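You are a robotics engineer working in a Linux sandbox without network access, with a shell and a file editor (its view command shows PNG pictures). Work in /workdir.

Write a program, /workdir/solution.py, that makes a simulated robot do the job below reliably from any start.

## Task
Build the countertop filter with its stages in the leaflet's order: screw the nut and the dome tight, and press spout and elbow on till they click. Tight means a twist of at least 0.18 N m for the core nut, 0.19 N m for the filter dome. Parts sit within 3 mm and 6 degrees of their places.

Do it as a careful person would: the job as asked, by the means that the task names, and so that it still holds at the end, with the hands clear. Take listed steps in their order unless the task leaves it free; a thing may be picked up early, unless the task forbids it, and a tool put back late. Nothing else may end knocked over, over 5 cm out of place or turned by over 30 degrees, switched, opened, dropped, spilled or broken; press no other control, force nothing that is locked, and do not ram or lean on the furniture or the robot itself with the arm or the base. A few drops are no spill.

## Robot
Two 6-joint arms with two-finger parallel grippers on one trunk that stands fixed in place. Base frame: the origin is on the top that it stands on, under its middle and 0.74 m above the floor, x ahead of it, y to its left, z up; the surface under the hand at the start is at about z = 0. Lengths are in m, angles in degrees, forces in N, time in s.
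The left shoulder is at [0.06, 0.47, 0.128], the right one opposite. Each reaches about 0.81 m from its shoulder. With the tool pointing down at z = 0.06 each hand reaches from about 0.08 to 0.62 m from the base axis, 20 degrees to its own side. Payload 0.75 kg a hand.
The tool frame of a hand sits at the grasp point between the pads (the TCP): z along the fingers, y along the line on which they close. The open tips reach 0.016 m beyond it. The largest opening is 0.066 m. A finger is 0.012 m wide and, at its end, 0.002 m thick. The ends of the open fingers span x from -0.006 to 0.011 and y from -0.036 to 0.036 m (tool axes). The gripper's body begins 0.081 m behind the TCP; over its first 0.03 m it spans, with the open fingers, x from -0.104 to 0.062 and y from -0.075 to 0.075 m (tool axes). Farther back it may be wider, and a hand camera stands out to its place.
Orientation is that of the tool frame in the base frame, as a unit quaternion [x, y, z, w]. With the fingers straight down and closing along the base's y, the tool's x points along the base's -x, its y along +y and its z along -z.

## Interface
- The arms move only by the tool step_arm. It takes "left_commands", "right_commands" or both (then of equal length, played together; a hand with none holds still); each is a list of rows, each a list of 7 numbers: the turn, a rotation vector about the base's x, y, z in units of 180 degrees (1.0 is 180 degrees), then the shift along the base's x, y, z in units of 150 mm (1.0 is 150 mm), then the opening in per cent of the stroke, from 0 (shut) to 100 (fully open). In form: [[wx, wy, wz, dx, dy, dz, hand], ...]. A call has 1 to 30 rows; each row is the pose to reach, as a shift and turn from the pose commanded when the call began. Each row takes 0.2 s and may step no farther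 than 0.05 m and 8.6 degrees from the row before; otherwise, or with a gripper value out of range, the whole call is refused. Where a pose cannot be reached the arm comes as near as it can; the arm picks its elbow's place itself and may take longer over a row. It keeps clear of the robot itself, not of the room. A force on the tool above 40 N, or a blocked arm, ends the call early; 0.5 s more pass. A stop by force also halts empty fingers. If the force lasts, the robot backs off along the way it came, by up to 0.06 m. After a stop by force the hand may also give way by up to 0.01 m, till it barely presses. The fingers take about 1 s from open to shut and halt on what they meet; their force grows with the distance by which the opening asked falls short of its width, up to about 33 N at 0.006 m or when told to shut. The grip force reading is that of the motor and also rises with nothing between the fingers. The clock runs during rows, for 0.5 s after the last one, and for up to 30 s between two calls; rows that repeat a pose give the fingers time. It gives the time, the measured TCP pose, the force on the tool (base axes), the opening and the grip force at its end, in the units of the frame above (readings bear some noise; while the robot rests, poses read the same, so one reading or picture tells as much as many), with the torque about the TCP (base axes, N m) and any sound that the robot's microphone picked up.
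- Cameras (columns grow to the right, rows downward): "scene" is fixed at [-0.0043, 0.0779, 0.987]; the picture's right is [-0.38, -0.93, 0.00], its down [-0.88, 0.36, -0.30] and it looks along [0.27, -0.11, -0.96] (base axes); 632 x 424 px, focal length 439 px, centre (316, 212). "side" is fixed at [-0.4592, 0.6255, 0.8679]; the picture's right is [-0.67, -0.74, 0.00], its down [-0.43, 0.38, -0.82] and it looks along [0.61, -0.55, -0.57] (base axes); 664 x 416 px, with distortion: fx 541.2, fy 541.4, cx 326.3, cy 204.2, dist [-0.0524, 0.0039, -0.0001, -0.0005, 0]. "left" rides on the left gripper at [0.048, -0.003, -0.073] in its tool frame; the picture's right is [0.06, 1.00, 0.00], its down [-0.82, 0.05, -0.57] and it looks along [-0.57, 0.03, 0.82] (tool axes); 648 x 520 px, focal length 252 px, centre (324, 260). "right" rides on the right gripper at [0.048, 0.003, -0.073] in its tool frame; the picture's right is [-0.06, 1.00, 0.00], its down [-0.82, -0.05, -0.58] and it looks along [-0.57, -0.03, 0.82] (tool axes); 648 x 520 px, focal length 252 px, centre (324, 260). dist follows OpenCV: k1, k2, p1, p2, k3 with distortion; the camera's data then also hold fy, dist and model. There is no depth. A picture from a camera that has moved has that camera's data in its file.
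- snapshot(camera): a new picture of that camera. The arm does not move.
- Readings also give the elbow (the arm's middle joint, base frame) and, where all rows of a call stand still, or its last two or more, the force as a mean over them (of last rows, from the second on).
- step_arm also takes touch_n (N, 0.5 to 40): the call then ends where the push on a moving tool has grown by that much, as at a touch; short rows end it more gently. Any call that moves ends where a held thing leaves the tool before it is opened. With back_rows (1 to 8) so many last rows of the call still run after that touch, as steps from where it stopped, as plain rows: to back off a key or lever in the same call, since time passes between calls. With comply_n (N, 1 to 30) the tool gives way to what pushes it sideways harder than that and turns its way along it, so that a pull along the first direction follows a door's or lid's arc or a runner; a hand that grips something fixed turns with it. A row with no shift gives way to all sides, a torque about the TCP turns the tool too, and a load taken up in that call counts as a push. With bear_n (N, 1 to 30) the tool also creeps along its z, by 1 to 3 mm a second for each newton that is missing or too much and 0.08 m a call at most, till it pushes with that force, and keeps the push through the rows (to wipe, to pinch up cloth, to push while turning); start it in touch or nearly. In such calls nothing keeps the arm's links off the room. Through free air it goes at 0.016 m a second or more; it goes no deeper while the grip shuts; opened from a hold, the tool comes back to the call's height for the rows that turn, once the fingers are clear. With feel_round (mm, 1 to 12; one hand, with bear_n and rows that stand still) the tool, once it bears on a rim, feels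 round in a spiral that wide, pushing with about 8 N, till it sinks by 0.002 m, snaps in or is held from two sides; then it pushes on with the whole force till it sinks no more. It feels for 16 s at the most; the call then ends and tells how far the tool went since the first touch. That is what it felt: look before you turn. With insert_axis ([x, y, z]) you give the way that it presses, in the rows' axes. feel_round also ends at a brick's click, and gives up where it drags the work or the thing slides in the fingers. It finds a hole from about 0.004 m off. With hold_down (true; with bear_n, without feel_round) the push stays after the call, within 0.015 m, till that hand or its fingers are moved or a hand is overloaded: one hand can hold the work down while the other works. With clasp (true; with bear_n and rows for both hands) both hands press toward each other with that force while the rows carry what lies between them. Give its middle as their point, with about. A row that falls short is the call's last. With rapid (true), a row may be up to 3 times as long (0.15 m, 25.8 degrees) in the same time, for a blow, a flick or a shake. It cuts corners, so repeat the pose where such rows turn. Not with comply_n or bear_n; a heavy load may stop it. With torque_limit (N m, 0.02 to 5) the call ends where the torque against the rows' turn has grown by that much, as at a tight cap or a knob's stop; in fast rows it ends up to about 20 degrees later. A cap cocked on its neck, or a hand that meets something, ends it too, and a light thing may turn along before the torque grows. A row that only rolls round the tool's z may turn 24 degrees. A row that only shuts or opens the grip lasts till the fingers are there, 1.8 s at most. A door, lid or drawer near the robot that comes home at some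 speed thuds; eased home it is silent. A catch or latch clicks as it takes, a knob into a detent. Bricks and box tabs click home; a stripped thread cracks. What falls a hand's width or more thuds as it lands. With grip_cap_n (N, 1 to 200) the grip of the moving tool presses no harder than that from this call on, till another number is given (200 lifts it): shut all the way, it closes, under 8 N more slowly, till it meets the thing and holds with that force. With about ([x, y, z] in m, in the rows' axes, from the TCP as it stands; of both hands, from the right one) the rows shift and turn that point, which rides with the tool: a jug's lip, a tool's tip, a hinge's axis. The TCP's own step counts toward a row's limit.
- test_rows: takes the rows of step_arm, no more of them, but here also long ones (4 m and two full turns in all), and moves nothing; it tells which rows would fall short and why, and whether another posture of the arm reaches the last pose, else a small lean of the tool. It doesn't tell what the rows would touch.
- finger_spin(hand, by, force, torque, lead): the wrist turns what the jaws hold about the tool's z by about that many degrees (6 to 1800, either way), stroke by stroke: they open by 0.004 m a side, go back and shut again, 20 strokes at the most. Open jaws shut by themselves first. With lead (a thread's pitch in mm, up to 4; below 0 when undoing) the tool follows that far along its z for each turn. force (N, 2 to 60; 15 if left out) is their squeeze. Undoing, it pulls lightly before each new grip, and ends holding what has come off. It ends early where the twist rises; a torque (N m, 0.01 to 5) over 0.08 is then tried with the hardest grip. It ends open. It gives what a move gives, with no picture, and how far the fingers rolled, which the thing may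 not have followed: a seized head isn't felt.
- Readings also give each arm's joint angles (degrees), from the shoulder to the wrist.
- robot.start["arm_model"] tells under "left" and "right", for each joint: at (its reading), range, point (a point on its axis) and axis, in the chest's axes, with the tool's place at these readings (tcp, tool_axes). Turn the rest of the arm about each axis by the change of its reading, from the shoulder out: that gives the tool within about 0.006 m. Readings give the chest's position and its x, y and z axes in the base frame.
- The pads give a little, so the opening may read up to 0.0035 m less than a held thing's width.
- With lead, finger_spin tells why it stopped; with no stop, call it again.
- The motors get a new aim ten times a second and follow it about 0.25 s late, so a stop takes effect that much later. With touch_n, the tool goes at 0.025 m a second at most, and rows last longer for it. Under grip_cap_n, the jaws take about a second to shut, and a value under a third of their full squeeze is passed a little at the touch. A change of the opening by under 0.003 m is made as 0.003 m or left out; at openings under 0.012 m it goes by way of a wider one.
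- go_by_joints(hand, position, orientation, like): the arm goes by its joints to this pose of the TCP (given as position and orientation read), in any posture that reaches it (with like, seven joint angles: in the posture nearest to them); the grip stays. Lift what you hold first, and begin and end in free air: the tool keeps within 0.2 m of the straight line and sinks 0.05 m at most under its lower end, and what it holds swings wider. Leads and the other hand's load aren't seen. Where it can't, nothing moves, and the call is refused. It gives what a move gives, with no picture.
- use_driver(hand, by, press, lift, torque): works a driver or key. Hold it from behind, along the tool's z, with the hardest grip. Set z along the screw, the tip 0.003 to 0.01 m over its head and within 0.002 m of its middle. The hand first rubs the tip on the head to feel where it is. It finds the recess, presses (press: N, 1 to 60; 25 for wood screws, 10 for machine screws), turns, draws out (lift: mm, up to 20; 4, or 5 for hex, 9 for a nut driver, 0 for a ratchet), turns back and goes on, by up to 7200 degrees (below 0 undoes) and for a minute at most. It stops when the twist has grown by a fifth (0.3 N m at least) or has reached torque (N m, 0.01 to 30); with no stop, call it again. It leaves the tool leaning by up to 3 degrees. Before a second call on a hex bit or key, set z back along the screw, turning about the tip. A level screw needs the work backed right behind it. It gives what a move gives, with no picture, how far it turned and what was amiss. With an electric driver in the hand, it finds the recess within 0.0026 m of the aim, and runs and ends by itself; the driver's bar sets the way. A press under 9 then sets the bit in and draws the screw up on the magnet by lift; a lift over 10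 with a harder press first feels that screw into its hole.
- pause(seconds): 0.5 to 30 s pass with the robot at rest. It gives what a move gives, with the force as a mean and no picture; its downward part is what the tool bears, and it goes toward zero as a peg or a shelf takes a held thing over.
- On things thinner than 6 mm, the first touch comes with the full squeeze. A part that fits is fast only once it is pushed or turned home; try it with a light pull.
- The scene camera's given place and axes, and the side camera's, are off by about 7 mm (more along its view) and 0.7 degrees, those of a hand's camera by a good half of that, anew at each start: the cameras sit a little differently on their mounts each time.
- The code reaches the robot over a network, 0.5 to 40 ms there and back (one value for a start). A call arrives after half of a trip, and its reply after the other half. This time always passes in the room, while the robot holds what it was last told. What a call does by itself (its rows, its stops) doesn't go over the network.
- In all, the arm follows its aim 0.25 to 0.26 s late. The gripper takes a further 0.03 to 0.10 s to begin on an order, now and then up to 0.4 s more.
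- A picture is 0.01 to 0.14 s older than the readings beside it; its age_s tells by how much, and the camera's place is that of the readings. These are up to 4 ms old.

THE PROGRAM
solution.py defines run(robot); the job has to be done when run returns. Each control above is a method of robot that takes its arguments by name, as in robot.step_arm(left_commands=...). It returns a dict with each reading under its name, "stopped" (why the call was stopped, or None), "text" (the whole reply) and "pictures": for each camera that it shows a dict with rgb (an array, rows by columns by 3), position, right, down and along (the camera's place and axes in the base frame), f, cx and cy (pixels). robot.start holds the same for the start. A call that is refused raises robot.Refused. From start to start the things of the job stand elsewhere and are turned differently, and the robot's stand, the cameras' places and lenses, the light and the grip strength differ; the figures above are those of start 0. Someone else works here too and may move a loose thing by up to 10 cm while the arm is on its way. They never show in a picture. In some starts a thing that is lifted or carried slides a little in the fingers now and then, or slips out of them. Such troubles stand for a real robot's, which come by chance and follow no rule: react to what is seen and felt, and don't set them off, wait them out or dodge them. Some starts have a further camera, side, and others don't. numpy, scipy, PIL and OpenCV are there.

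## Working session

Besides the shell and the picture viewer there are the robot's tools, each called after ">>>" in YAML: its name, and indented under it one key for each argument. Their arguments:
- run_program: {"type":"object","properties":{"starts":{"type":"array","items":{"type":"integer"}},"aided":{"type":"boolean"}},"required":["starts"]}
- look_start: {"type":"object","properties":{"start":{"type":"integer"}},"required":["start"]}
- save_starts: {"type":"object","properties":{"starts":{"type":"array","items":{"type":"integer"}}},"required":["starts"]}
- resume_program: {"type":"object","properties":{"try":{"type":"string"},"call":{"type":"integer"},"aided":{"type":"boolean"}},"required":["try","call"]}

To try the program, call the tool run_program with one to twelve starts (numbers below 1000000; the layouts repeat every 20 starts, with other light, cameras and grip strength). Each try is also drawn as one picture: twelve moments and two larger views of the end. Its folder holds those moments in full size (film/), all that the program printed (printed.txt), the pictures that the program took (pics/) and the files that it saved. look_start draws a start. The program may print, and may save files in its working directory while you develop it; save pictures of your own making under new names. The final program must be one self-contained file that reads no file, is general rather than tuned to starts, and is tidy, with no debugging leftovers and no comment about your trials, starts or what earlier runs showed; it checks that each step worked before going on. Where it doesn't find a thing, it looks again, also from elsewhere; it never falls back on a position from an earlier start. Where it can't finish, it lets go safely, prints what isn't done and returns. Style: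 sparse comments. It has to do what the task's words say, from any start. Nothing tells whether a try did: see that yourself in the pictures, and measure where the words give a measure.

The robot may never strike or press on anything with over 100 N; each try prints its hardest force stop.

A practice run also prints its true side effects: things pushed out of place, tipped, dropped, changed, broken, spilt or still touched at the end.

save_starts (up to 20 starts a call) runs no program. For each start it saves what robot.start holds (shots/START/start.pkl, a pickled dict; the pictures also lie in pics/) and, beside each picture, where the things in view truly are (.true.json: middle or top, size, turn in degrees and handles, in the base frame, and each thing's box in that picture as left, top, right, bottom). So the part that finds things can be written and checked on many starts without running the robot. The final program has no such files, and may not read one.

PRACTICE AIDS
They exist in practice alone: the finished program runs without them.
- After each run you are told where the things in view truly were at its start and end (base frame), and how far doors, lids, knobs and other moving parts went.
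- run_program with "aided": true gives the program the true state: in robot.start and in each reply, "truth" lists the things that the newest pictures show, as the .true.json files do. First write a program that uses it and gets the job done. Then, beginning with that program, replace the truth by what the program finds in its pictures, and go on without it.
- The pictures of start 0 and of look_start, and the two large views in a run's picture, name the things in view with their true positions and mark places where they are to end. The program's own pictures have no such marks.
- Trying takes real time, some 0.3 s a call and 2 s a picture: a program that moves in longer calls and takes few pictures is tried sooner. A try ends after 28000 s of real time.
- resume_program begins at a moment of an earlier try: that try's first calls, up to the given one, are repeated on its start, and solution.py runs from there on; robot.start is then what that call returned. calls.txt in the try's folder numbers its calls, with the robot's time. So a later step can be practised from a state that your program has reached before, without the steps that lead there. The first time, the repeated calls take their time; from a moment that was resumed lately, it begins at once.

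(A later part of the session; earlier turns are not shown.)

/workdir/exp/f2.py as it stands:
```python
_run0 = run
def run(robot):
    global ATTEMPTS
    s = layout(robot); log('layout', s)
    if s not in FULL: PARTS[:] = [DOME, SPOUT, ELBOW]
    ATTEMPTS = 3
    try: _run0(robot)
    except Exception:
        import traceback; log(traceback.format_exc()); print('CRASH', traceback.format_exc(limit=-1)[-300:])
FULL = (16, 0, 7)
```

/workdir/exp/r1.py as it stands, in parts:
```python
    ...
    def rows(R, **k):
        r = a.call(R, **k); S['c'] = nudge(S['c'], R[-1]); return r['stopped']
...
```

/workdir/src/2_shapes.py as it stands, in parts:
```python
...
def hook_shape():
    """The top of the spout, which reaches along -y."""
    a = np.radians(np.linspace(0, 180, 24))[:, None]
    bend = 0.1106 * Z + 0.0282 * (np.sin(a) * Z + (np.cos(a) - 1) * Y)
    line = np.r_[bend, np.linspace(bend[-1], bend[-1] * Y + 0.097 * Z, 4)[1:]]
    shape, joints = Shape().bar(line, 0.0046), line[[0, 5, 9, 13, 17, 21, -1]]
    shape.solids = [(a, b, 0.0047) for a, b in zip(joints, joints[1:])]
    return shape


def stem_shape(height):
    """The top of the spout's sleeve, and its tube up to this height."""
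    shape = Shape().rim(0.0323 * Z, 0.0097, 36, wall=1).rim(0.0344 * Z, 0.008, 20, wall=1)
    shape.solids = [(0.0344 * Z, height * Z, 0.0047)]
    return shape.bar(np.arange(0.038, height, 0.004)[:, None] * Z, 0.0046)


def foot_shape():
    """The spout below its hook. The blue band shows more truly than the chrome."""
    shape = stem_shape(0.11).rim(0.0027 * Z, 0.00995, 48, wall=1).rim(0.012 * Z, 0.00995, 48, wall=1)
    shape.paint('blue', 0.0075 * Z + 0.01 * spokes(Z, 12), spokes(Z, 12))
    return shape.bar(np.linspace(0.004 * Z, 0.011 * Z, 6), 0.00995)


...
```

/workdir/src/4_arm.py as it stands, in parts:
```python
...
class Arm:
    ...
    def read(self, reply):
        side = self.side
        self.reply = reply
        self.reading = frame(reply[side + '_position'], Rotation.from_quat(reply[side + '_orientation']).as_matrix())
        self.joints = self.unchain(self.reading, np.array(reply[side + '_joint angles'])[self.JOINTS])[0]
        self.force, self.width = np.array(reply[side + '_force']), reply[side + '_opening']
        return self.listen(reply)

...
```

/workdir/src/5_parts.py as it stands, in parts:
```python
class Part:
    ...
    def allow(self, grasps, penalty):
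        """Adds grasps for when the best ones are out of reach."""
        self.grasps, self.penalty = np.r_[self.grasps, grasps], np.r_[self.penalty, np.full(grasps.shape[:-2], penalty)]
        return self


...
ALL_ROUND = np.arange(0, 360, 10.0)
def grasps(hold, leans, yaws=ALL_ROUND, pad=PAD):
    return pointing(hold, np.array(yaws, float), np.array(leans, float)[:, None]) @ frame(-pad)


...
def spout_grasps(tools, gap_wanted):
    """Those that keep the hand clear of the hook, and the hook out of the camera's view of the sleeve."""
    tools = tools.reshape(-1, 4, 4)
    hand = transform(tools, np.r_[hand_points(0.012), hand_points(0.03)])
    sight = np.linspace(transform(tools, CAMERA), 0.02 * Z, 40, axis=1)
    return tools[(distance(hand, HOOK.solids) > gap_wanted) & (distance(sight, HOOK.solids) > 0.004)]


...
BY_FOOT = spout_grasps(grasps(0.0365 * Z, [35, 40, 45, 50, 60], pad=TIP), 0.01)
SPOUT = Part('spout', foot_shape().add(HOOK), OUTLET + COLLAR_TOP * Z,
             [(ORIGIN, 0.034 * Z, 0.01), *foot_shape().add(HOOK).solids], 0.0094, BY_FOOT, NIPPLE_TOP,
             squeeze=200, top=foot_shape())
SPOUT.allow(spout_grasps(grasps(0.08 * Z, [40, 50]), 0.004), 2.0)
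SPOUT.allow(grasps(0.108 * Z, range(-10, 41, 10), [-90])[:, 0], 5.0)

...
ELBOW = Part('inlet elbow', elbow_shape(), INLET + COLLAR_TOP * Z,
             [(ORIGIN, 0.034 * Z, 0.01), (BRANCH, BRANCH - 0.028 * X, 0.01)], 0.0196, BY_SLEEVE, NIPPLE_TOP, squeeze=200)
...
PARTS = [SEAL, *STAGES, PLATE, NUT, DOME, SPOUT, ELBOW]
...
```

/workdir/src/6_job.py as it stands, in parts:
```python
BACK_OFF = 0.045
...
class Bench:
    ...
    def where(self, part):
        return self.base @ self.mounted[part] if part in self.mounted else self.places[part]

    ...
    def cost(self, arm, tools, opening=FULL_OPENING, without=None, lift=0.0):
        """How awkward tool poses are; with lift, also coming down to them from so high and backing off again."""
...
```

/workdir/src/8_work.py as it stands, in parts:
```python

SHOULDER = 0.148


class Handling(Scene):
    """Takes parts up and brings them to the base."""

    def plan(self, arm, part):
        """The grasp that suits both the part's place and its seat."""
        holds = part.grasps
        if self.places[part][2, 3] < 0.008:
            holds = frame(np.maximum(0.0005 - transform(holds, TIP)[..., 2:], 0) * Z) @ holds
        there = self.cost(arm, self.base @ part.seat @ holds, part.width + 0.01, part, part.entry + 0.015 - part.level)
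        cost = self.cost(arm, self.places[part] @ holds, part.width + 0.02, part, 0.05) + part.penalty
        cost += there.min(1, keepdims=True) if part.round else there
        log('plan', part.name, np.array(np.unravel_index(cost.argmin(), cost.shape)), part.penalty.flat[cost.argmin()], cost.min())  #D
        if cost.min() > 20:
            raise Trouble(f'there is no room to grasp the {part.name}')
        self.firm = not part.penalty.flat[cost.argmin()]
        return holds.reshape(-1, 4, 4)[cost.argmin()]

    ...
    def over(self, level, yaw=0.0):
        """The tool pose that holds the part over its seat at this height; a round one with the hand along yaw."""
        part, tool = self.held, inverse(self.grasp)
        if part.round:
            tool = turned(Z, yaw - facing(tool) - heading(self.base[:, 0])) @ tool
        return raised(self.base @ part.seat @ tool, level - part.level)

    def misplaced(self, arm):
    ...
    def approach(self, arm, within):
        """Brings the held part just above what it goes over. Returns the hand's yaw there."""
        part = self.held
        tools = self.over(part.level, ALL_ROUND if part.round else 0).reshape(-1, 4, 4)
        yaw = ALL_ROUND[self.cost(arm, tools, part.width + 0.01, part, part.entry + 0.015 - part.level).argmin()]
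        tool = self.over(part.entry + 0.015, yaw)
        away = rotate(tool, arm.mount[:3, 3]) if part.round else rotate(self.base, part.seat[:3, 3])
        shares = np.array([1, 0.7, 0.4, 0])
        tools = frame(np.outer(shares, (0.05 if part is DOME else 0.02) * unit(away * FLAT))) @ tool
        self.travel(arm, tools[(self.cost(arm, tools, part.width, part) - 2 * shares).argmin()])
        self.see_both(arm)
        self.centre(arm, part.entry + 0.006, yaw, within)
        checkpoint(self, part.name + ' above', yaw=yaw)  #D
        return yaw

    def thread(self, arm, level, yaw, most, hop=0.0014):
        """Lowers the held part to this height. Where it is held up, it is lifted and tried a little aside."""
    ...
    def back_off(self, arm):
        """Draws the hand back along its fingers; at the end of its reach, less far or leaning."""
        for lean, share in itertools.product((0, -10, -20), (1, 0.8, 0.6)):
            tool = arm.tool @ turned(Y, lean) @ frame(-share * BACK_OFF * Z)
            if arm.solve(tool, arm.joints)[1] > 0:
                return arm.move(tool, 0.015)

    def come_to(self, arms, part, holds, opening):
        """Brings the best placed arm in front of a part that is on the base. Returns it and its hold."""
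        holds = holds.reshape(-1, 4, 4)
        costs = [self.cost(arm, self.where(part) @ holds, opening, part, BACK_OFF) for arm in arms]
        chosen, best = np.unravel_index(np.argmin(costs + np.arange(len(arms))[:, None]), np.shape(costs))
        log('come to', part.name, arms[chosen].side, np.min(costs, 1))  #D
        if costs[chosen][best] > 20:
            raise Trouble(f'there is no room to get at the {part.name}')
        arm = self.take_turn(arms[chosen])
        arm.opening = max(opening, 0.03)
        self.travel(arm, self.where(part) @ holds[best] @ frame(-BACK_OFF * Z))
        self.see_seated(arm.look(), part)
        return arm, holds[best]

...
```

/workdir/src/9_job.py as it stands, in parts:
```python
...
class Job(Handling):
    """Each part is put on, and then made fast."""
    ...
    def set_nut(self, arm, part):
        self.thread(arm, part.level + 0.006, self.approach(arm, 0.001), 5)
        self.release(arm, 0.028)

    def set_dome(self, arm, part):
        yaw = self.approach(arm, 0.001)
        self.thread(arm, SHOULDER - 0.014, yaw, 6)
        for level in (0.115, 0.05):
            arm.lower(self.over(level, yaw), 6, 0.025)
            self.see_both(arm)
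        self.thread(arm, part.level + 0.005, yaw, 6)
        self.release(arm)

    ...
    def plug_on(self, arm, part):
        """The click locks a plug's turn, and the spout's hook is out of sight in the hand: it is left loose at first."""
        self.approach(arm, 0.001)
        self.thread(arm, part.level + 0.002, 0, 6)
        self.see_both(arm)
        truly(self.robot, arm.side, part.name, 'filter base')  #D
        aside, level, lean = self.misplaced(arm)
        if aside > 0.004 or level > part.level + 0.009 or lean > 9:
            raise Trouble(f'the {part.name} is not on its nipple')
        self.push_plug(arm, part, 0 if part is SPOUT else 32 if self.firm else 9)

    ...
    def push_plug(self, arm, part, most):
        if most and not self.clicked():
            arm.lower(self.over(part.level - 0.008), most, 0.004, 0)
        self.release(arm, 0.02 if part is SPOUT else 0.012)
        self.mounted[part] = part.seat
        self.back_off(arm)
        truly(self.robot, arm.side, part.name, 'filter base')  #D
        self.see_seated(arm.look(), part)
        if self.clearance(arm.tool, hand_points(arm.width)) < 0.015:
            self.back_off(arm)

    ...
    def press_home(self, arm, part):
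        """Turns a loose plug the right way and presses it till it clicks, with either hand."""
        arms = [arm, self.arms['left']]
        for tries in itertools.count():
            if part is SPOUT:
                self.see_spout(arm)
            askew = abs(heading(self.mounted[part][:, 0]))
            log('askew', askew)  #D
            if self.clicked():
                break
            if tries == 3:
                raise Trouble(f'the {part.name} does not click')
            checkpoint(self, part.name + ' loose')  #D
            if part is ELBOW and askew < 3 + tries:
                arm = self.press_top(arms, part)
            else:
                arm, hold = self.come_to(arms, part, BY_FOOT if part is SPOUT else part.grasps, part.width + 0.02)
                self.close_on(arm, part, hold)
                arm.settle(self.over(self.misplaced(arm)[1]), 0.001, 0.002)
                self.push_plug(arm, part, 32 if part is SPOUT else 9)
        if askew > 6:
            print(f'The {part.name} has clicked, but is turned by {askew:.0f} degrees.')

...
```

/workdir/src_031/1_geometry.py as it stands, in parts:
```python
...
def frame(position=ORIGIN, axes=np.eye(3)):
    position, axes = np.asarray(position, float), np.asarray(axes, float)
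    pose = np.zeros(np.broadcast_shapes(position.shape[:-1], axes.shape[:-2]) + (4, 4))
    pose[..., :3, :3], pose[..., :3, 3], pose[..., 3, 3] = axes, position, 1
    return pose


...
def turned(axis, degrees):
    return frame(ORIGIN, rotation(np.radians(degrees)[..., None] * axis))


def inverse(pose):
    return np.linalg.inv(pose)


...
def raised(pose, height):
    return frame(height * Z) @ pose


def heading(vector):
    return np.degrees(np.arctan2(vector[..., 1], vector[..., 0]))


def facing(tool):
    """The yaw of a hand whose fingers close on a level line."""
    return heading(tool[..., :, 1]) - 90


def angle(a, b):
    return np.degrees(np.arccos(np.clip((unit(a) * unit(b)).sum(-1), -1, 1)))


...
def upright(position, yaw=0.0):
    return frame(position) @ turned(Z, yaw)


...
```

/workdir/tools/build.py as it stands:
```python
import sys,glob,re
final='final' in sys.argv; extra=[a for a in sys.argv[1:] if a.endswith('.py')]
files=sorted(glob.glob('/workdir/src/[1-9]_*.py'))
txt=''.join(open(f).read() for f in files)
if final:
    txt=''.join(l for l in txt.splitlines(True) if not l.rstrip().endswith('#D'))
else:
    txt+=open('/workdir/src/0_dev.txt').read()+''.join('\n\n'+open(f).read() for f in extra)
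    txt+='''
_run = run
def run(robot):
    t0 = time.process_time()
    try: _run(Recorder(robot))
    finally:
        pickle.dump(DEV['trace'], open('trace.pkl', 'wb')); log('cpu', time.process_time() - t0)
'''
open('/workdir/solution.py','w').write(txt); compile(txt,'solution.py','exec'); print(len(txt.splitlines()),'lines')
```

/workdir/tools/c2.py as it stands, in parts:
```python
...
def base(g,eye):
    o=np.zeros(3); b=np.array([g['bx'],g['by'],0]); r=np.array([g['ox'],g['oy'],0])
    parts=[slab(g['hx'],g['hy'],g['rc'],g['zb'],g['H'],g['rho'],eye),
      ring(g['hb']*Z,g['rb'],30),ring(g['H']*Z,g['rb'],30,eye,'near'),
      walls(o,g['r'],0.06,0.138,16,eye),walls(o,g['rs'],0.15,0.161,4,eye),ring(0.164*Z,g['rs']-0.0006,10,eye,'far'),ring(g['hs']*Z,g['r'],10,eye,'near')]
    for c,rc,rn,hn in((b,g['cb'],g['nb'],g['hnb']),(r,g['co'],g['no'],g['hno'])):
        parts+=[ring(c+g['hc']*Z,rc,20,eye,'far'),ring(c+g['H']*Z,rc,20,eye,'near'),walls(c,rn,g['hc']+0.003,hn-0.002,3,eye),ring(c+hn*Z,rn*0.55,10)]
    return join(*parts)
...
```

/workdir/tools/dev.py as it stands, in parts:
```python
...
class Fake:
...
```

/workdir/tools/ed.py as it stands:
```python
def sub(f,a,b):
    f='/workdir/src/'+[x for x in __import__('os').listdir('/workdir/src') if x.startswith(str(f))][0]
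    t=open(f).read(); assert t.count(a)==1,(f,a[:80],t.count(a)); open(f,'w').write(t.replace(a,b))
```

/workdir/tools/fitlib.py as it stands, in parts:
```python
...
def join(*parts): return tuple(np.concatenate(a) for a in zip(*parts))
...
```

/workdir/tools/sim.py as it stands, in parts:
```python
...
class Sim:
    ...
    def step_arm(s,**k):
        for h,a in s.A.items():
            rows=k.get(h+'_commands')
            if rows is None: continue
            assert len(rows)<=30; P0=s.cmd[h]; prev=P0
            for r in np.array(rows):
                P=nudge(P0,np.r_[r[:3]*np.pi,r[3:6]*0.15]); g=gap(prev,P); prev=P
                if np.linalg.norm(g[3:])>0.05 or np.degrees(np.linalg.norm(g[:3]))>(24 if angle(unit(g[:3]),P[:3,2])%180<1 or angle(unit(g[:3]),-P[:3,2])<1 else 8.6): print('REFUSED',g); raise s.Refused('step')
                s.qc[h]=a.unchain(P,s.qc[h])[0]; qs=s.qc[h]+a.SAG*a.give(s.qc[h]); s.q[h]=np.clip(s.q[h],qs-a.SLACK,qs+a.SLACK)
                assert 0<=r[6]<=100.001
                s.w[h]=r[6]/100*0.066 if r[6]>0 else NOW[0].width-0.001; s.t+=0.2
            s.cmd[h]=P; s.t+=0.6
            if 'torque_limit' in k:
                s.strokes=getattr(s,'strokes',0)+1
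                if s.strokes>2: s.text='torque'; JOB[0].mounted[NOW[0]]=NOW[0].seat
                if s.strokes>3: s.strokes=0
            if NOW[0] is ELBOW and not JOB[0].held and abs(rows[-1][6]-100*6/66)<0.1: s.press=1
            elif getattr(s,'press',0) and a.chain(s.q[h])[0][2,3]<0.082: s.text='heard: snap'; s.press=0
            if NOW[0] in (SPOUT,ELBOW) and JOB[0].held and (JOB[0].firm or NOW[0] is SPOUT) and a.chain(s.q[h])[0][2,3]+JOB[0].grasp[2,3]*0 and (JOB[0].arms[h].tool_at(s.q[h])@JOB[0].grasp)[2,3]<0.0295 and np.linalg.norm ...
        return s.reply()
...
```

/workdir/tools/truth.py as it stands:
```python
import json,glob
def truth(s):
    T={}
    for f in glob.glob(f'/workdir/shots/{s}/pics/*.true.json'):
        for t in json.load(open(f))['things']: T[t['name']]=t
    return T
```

```bash
cd /workdir; cat > /tmp/e.py <<'E'
exec(open('/workdir/tools/ed.py').read())
sub(2,"line[[0, 5, 9, 13, 17, 21, -1]]","line[[1, 5, 9, 13, 17, 21, -1]]")
sub(2,"stem_shape(0.11).rim","stem_shape(0.113).rim")
t=open('/workdir/tools/sim.py').read()
t=t.replace("abs(rows[-1][6]-100*6/66)<0.1","abs(rows[-1][6]-100*6/66)<0.1 and len(rows)==1")
open('/workdir/tools/sim.py','w').write(t)
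E
python3 /tmp/e.py; cat > tools/g8.py <<'E'
exec(open('/workdir/tools/dev.py').read())
fam={'foot':BY_FOOT}
for h in (0.06,0.08,0.095):
    fam['h%d'%(1000*h)]=spout_grasps(grasps(h*Z,[30,40,50,60]),0.004)
fam['neck']=grasps(0.108*Z,range(-10,41,10),[-90])[:,0]
print({k:len(v) for k,v in fam.items()})
for s in range(20):
    T=truth(s); job=Job(Fake(pickle.load(open('/workdir/shots/%d/start.pkl'%s,'rb'))))
    job.base=upright(T['filter base']['centre'][:2]+[0],T['filter base']['yaw']); job.mounted={p:p.seat for p in PARTS[:9]}
    job.far=max(T[p.name]['centre'][0] for p in PARTS if p.name in T and p is not SPOUT)+0.07
    for p in (SPOUT,ELBOW):
        t=T.get(p.name); job.places[p]=upright(t['centre'][:2]+[p.rests],t['yaw'])@frame(0.0256*Y if p is SPOUT else 0.009*X)
    out=[]; p=SPOUT; arm=job.arms['right']
    for k,G in fam.items():
        there=job.cost(arm,job.base@p.seat@G,p.width+0.01,p,p.entry+0.015-p.level); here=job.cost(arm,job.places[p]@G,p.width+0.02,p,0.05)
        c=here+there; i=c.argmin()
        out.append('%s %.1f(l%d y%d n%d)'%(k,c[i],round(angle(G[i][:3,2],-Z)),round(heading(G[i][:,1])-90)%360,(c<12).sum()) if c[i]<20 else '%s -'%k)
    print(s,'far %.2f'%job.far,' | '.join(out))
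E
python3 tools/g8.py
```

```text
{'foot': 111, 'h60': 84, 'h80': 69, 'h95': 22, 'neck': 6}
0 far 0.49 foot 3.6(l35 y190 n9) | h60 4.2(l30 y220 n7) | h80 5.7(l40 y200 n4) | h95 - | neck 5.0(l10 y270 n6)
1 far 0.48 foot 5.1(l35 y220 n3) | h60 2.9(l30 y220 n4) | h80 5.2(l40 y90 n3) | h95 - | neck -
2 far 0.42 foot 2.6(l35 y180 n29) | h60 2.8(l40 y180 n23) | h80 2.8(l40 y190 n17) | h95 6.9(l60 y180 n4) | neck -
3 far 0.42 foot 2.5(l35 y180 n28) | h60 2.7(l40 y180 n21) | h80 2.7(l40 y190 n18) | h95 3.7(l60 y180 n6) | neck 5.2(l10 y270 n3)
4 far 0.49 foot 4.5(l40 y240 n4) | h60 4.5(l40 y240 n3) | h80 4.7(l40 y240 n3) | h95 - | neck 6.0(l20 y270 n3)
5 far 0.48 foot 5.2(l35 y230 n1) | h60 3.9(l30 y230 n3) | h80 6.2(l40 y90 n2) | h95 - | neck 5.1(l10 y270 n6)
6 far 0.48 foot 2.9(l35 y210 n19) | h60 2.9(l30 y220 n11) | h80 2.9(l40 y220 n8) | h95 9.8(l60 y90 n1) | neck 4.9(l10 y270 n6)
7 far 0.48 foot 3.1(l35 y220 n12) | h60 2.8(l30 y220 n8) | h80 3.3(l40 y230 n7) | h95 - | neck 4.7(l10 y270 n6)
8 far 0.48 foot 3.7(l35 y180 n6) | h60 4.7(l40 y160 n5) | h80 4.9(l40 y90 n2) | h95 - | neck 4.5(l10 y270 n4)
9 far 0.49 foot 3.0(l35 y220 n13) | h60 2.8(l30 y220 n8) | h80 3.2(l40 y220 n7) | h95 - | neck 5.2(l0 y270 n5)
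10 far 0.48 foot - | h60 - | h80 6.3(l40 y90 n1) | h95 - | neck 5.1(l10 y270 n1)
11 far 0.48 foot 2.7(l35 y210 n21) | h60 2.8(l30 y220 n12) | h80 2.7(l40 y220 n9) | h95 - | neck 5.1(l0 y270 n5)
12 far 0.48 foot 2.6(l35 y180 n28) | h60 2.8(l40 y210 n21) | h80 2.8(l40 y210 n17) | h95 6.6(l60 y210 n2) | neck 5.1(l10 y270 n4)
13 far 0.48 foot - | h60 - | h80 4.5(l40 y90 n1) | h95 - | neck -
14 far 0.49 foot 17.2(l35 y250 n0) | h60 - | h80 4.7(l40 y90 n3) | h95 - | neck 4.8(l10 y270 n6)
15 far 0.48 foot 3.0(l35 y220 n19) | h60 2.8(l30 y220 n14) | h80 3.1(l40 y230 n10) | h95 - | neck 4.1(l10 y270 n6)
16 far 0.48 foot 5.6(l35 y240 n1) | h60 5.6(l30 y240 n2) | h80 5.5(l40 y240 n3) | h95 - | neck 6.5(l20 y270 n3)
17 far 0.48 foot 2.9(l35 y180 n14) | h60 2.6(l30 y220 n11) | h80 3.0(l40 y220 n5) | h95 - | neck 4.9(l0 y270 n5)
18 far 0.48 foot 3.1(l35 y220 n15) | h60 3.0(l30 y220 n11) | h80 3.8(l40 y220 n8) | h95 11.5(l60 y90 n1) | neck 5.5(l10 y270 n4)
19 far 0.48 foot 3.5(l35 y220 n11) | h60 2.3(l30 y220 n9) | h80 3.7(l40 y220 n7) | h95 - | neck 4.3(l10 y270 n6)
```

```bash
cd /workdir; cat > /tmp/e.py <<'E'
exec(open('/workdir/tools/ed.py').read())
sub(5,"""SPOUT.allow(spout_grasps(grasps(0.08 * Z, [40, 50]), 0.004), 2.0)
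""","""SPOUT.allow(spout_grasps(grasps(0.06 * Z, [30, 40, 50]), 0.006), 1.5)
SPOUT.allow(spout_grasps(grasps(0.08 * Z, [40, 50]), 0.004), 2.0)
""")
sub(8,"""SHOULDER = 0.148
""","""SHOULDER = 0.148

# Where the arm cannot put a plug on the right way round, it may put it on turned by so much, at this cost.
ASKEW, ASKEW_COST = np.array([0, 20, -20, 40, -40]), np.array([0, 4, 4, 5, 5])
""")
sub(8,"""        there = self.cost(arm, self.base @ part.seat @ holds, part.width + 0.01, part, part.entry + 0.015 - part.level)
        cost = self.cost(arm, self.places[part] @ holds, part.width + 0.02, part, 0.05) + part.penalty
        cost += there.min(1, keepdims=True) if part.round else there
""","""        cost = self.cost(arm, self.places[part] @ holds, part.width + 0.02, part, 0.05) + part.penalty
        if part.round:
            cost += self.cost_at_seat(arm, part, holds).min(1, keepdims=True)
        else:
            cost += (self.cost_at_seat(arm, part, turned(Z, ASKEW) @ holds[:, None]) + ASKEW_COST).min(1)
""")
sub(8,"""    def plan(self, arm, part):""","""    def cost_at_seat(self, arm, part, holds):
        return self.cost(arm, self.base @ part.seat @ holds, part.width + 0.01, part, part.entry + 0.015 - part.level)

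    def plan(self, arm, part):""")
sub(8,'''        """The tool pose that holds the part over its seat at this height; a round one with the hand along yaw."""
        part, tool = self.held, inverse(self.grasp)
        if part.round:
            tool = turned(Z, yaw - facing(tool) - heading(self.base[:, 0])) @ tool
        return raised(self.base @ part.seat @ tool, level - part.level)
''','''        """The tool pose that holds the part over its seat at this height, turned by yaw."""
        return raised(self.base @ self.held.seat @ self.hold(yaw), level - self.held.level)

    def hold(self, yaw):
        """The tool's pose at the seat. For a round part, yaw is that of the hand in the room."""
        tool = inverse(self.grasp)
        return turned(Z, yaw - (facing(tool) + heading(self.base[:, 0]) if self.held.round else 0)) @ tool
''')
sub(8,'''        """Brings the held part just above what it goes over. Returns the hand's yaw there."""
        part = self.held
        tools = self.over(part.level, ALL_ROUND if part.round else 0).reshape(-1, 4, 4)
        yaw = ALL_ROUND[self.cost(arm, tools, part.width + 0.01, part, part.entry + 0.015 - part.level).argmin()]
''','''        """Brings the held part just above what it goes over. Returns the yaw at which it does so."""
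        part = self.held
        yaws, extra = (ALL_ROUND, 0) if part.round else (ASKEW, ASKEW_COST)
        yaw = yaws[(self.cost_at_seat(arm, part, self.hold(yaws)) + extra).argmin()]
''')
sub(8,"""        costs = [self.cost(arm, self.where(part) @ holds, opening, part, BACK_OFF) for arm in arms]
""","""        poses = np.array([self.where(part), self.base @ part.seat])[:, None]
        costs = [self.cost(arm, poses @ holds, opening, part, BACK_OFF).max(0) for arm in arms]
""")
sub(9,"""        self.approach(arm, 0.001)
        self.thread(arm, part.level + 0.002, 0, 6)
""","""        yaw = self.approach(arm, 0.001)
        self.thread(arm, part.level + 0.002, yaw, 6)
""")
sub(9,"0 if part is SPOUT else 32 if self.firm else 9","0 if part is SPOUT or yaw else 32 if self.firm else 9")
sub(9,"""        self.mounted[part] = part.seat
        self.back_off(arm)
""","""        self.mounted[part] = upright(part.seat[:3, 3], heading(self.mounted[part][:, 0]))
        self.back_off(arm)
""")
sub(9,"if tries == 3:","if tries == 4:")
sub(9,"self.push_plug(arm, part, 32 if part is SPOUT else 9)","self.push_plug(arm, part, 0 if askew > 12 else 32 if part is SPOUT else 9)")
sub(9,"askew < 3 + tries:","askew < 3 + tries / 2:")
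E
python3 /tmp/e.py; time python3 tools/sim.py 3 13 2>&1 | tail -30 | cut -c1-250; sed -i 's/^FULL = .*/FULL = ()/' exp/f2.py; python3 tools/build.py exp/f2.py
```

```text
3 calls 344 t 621 cpu 50 tight ['322 -11.9', 'D322:0.01', 'D322:29', 'D334:37'] plans 2.51 8.46 []
13 calls 341 t 611 cpu 28 tight ['D289:30'] plans 6.54 3.46 []
1779 lines
real	1m18.927s
user	1m14.732s
sys	0m0.799s
```

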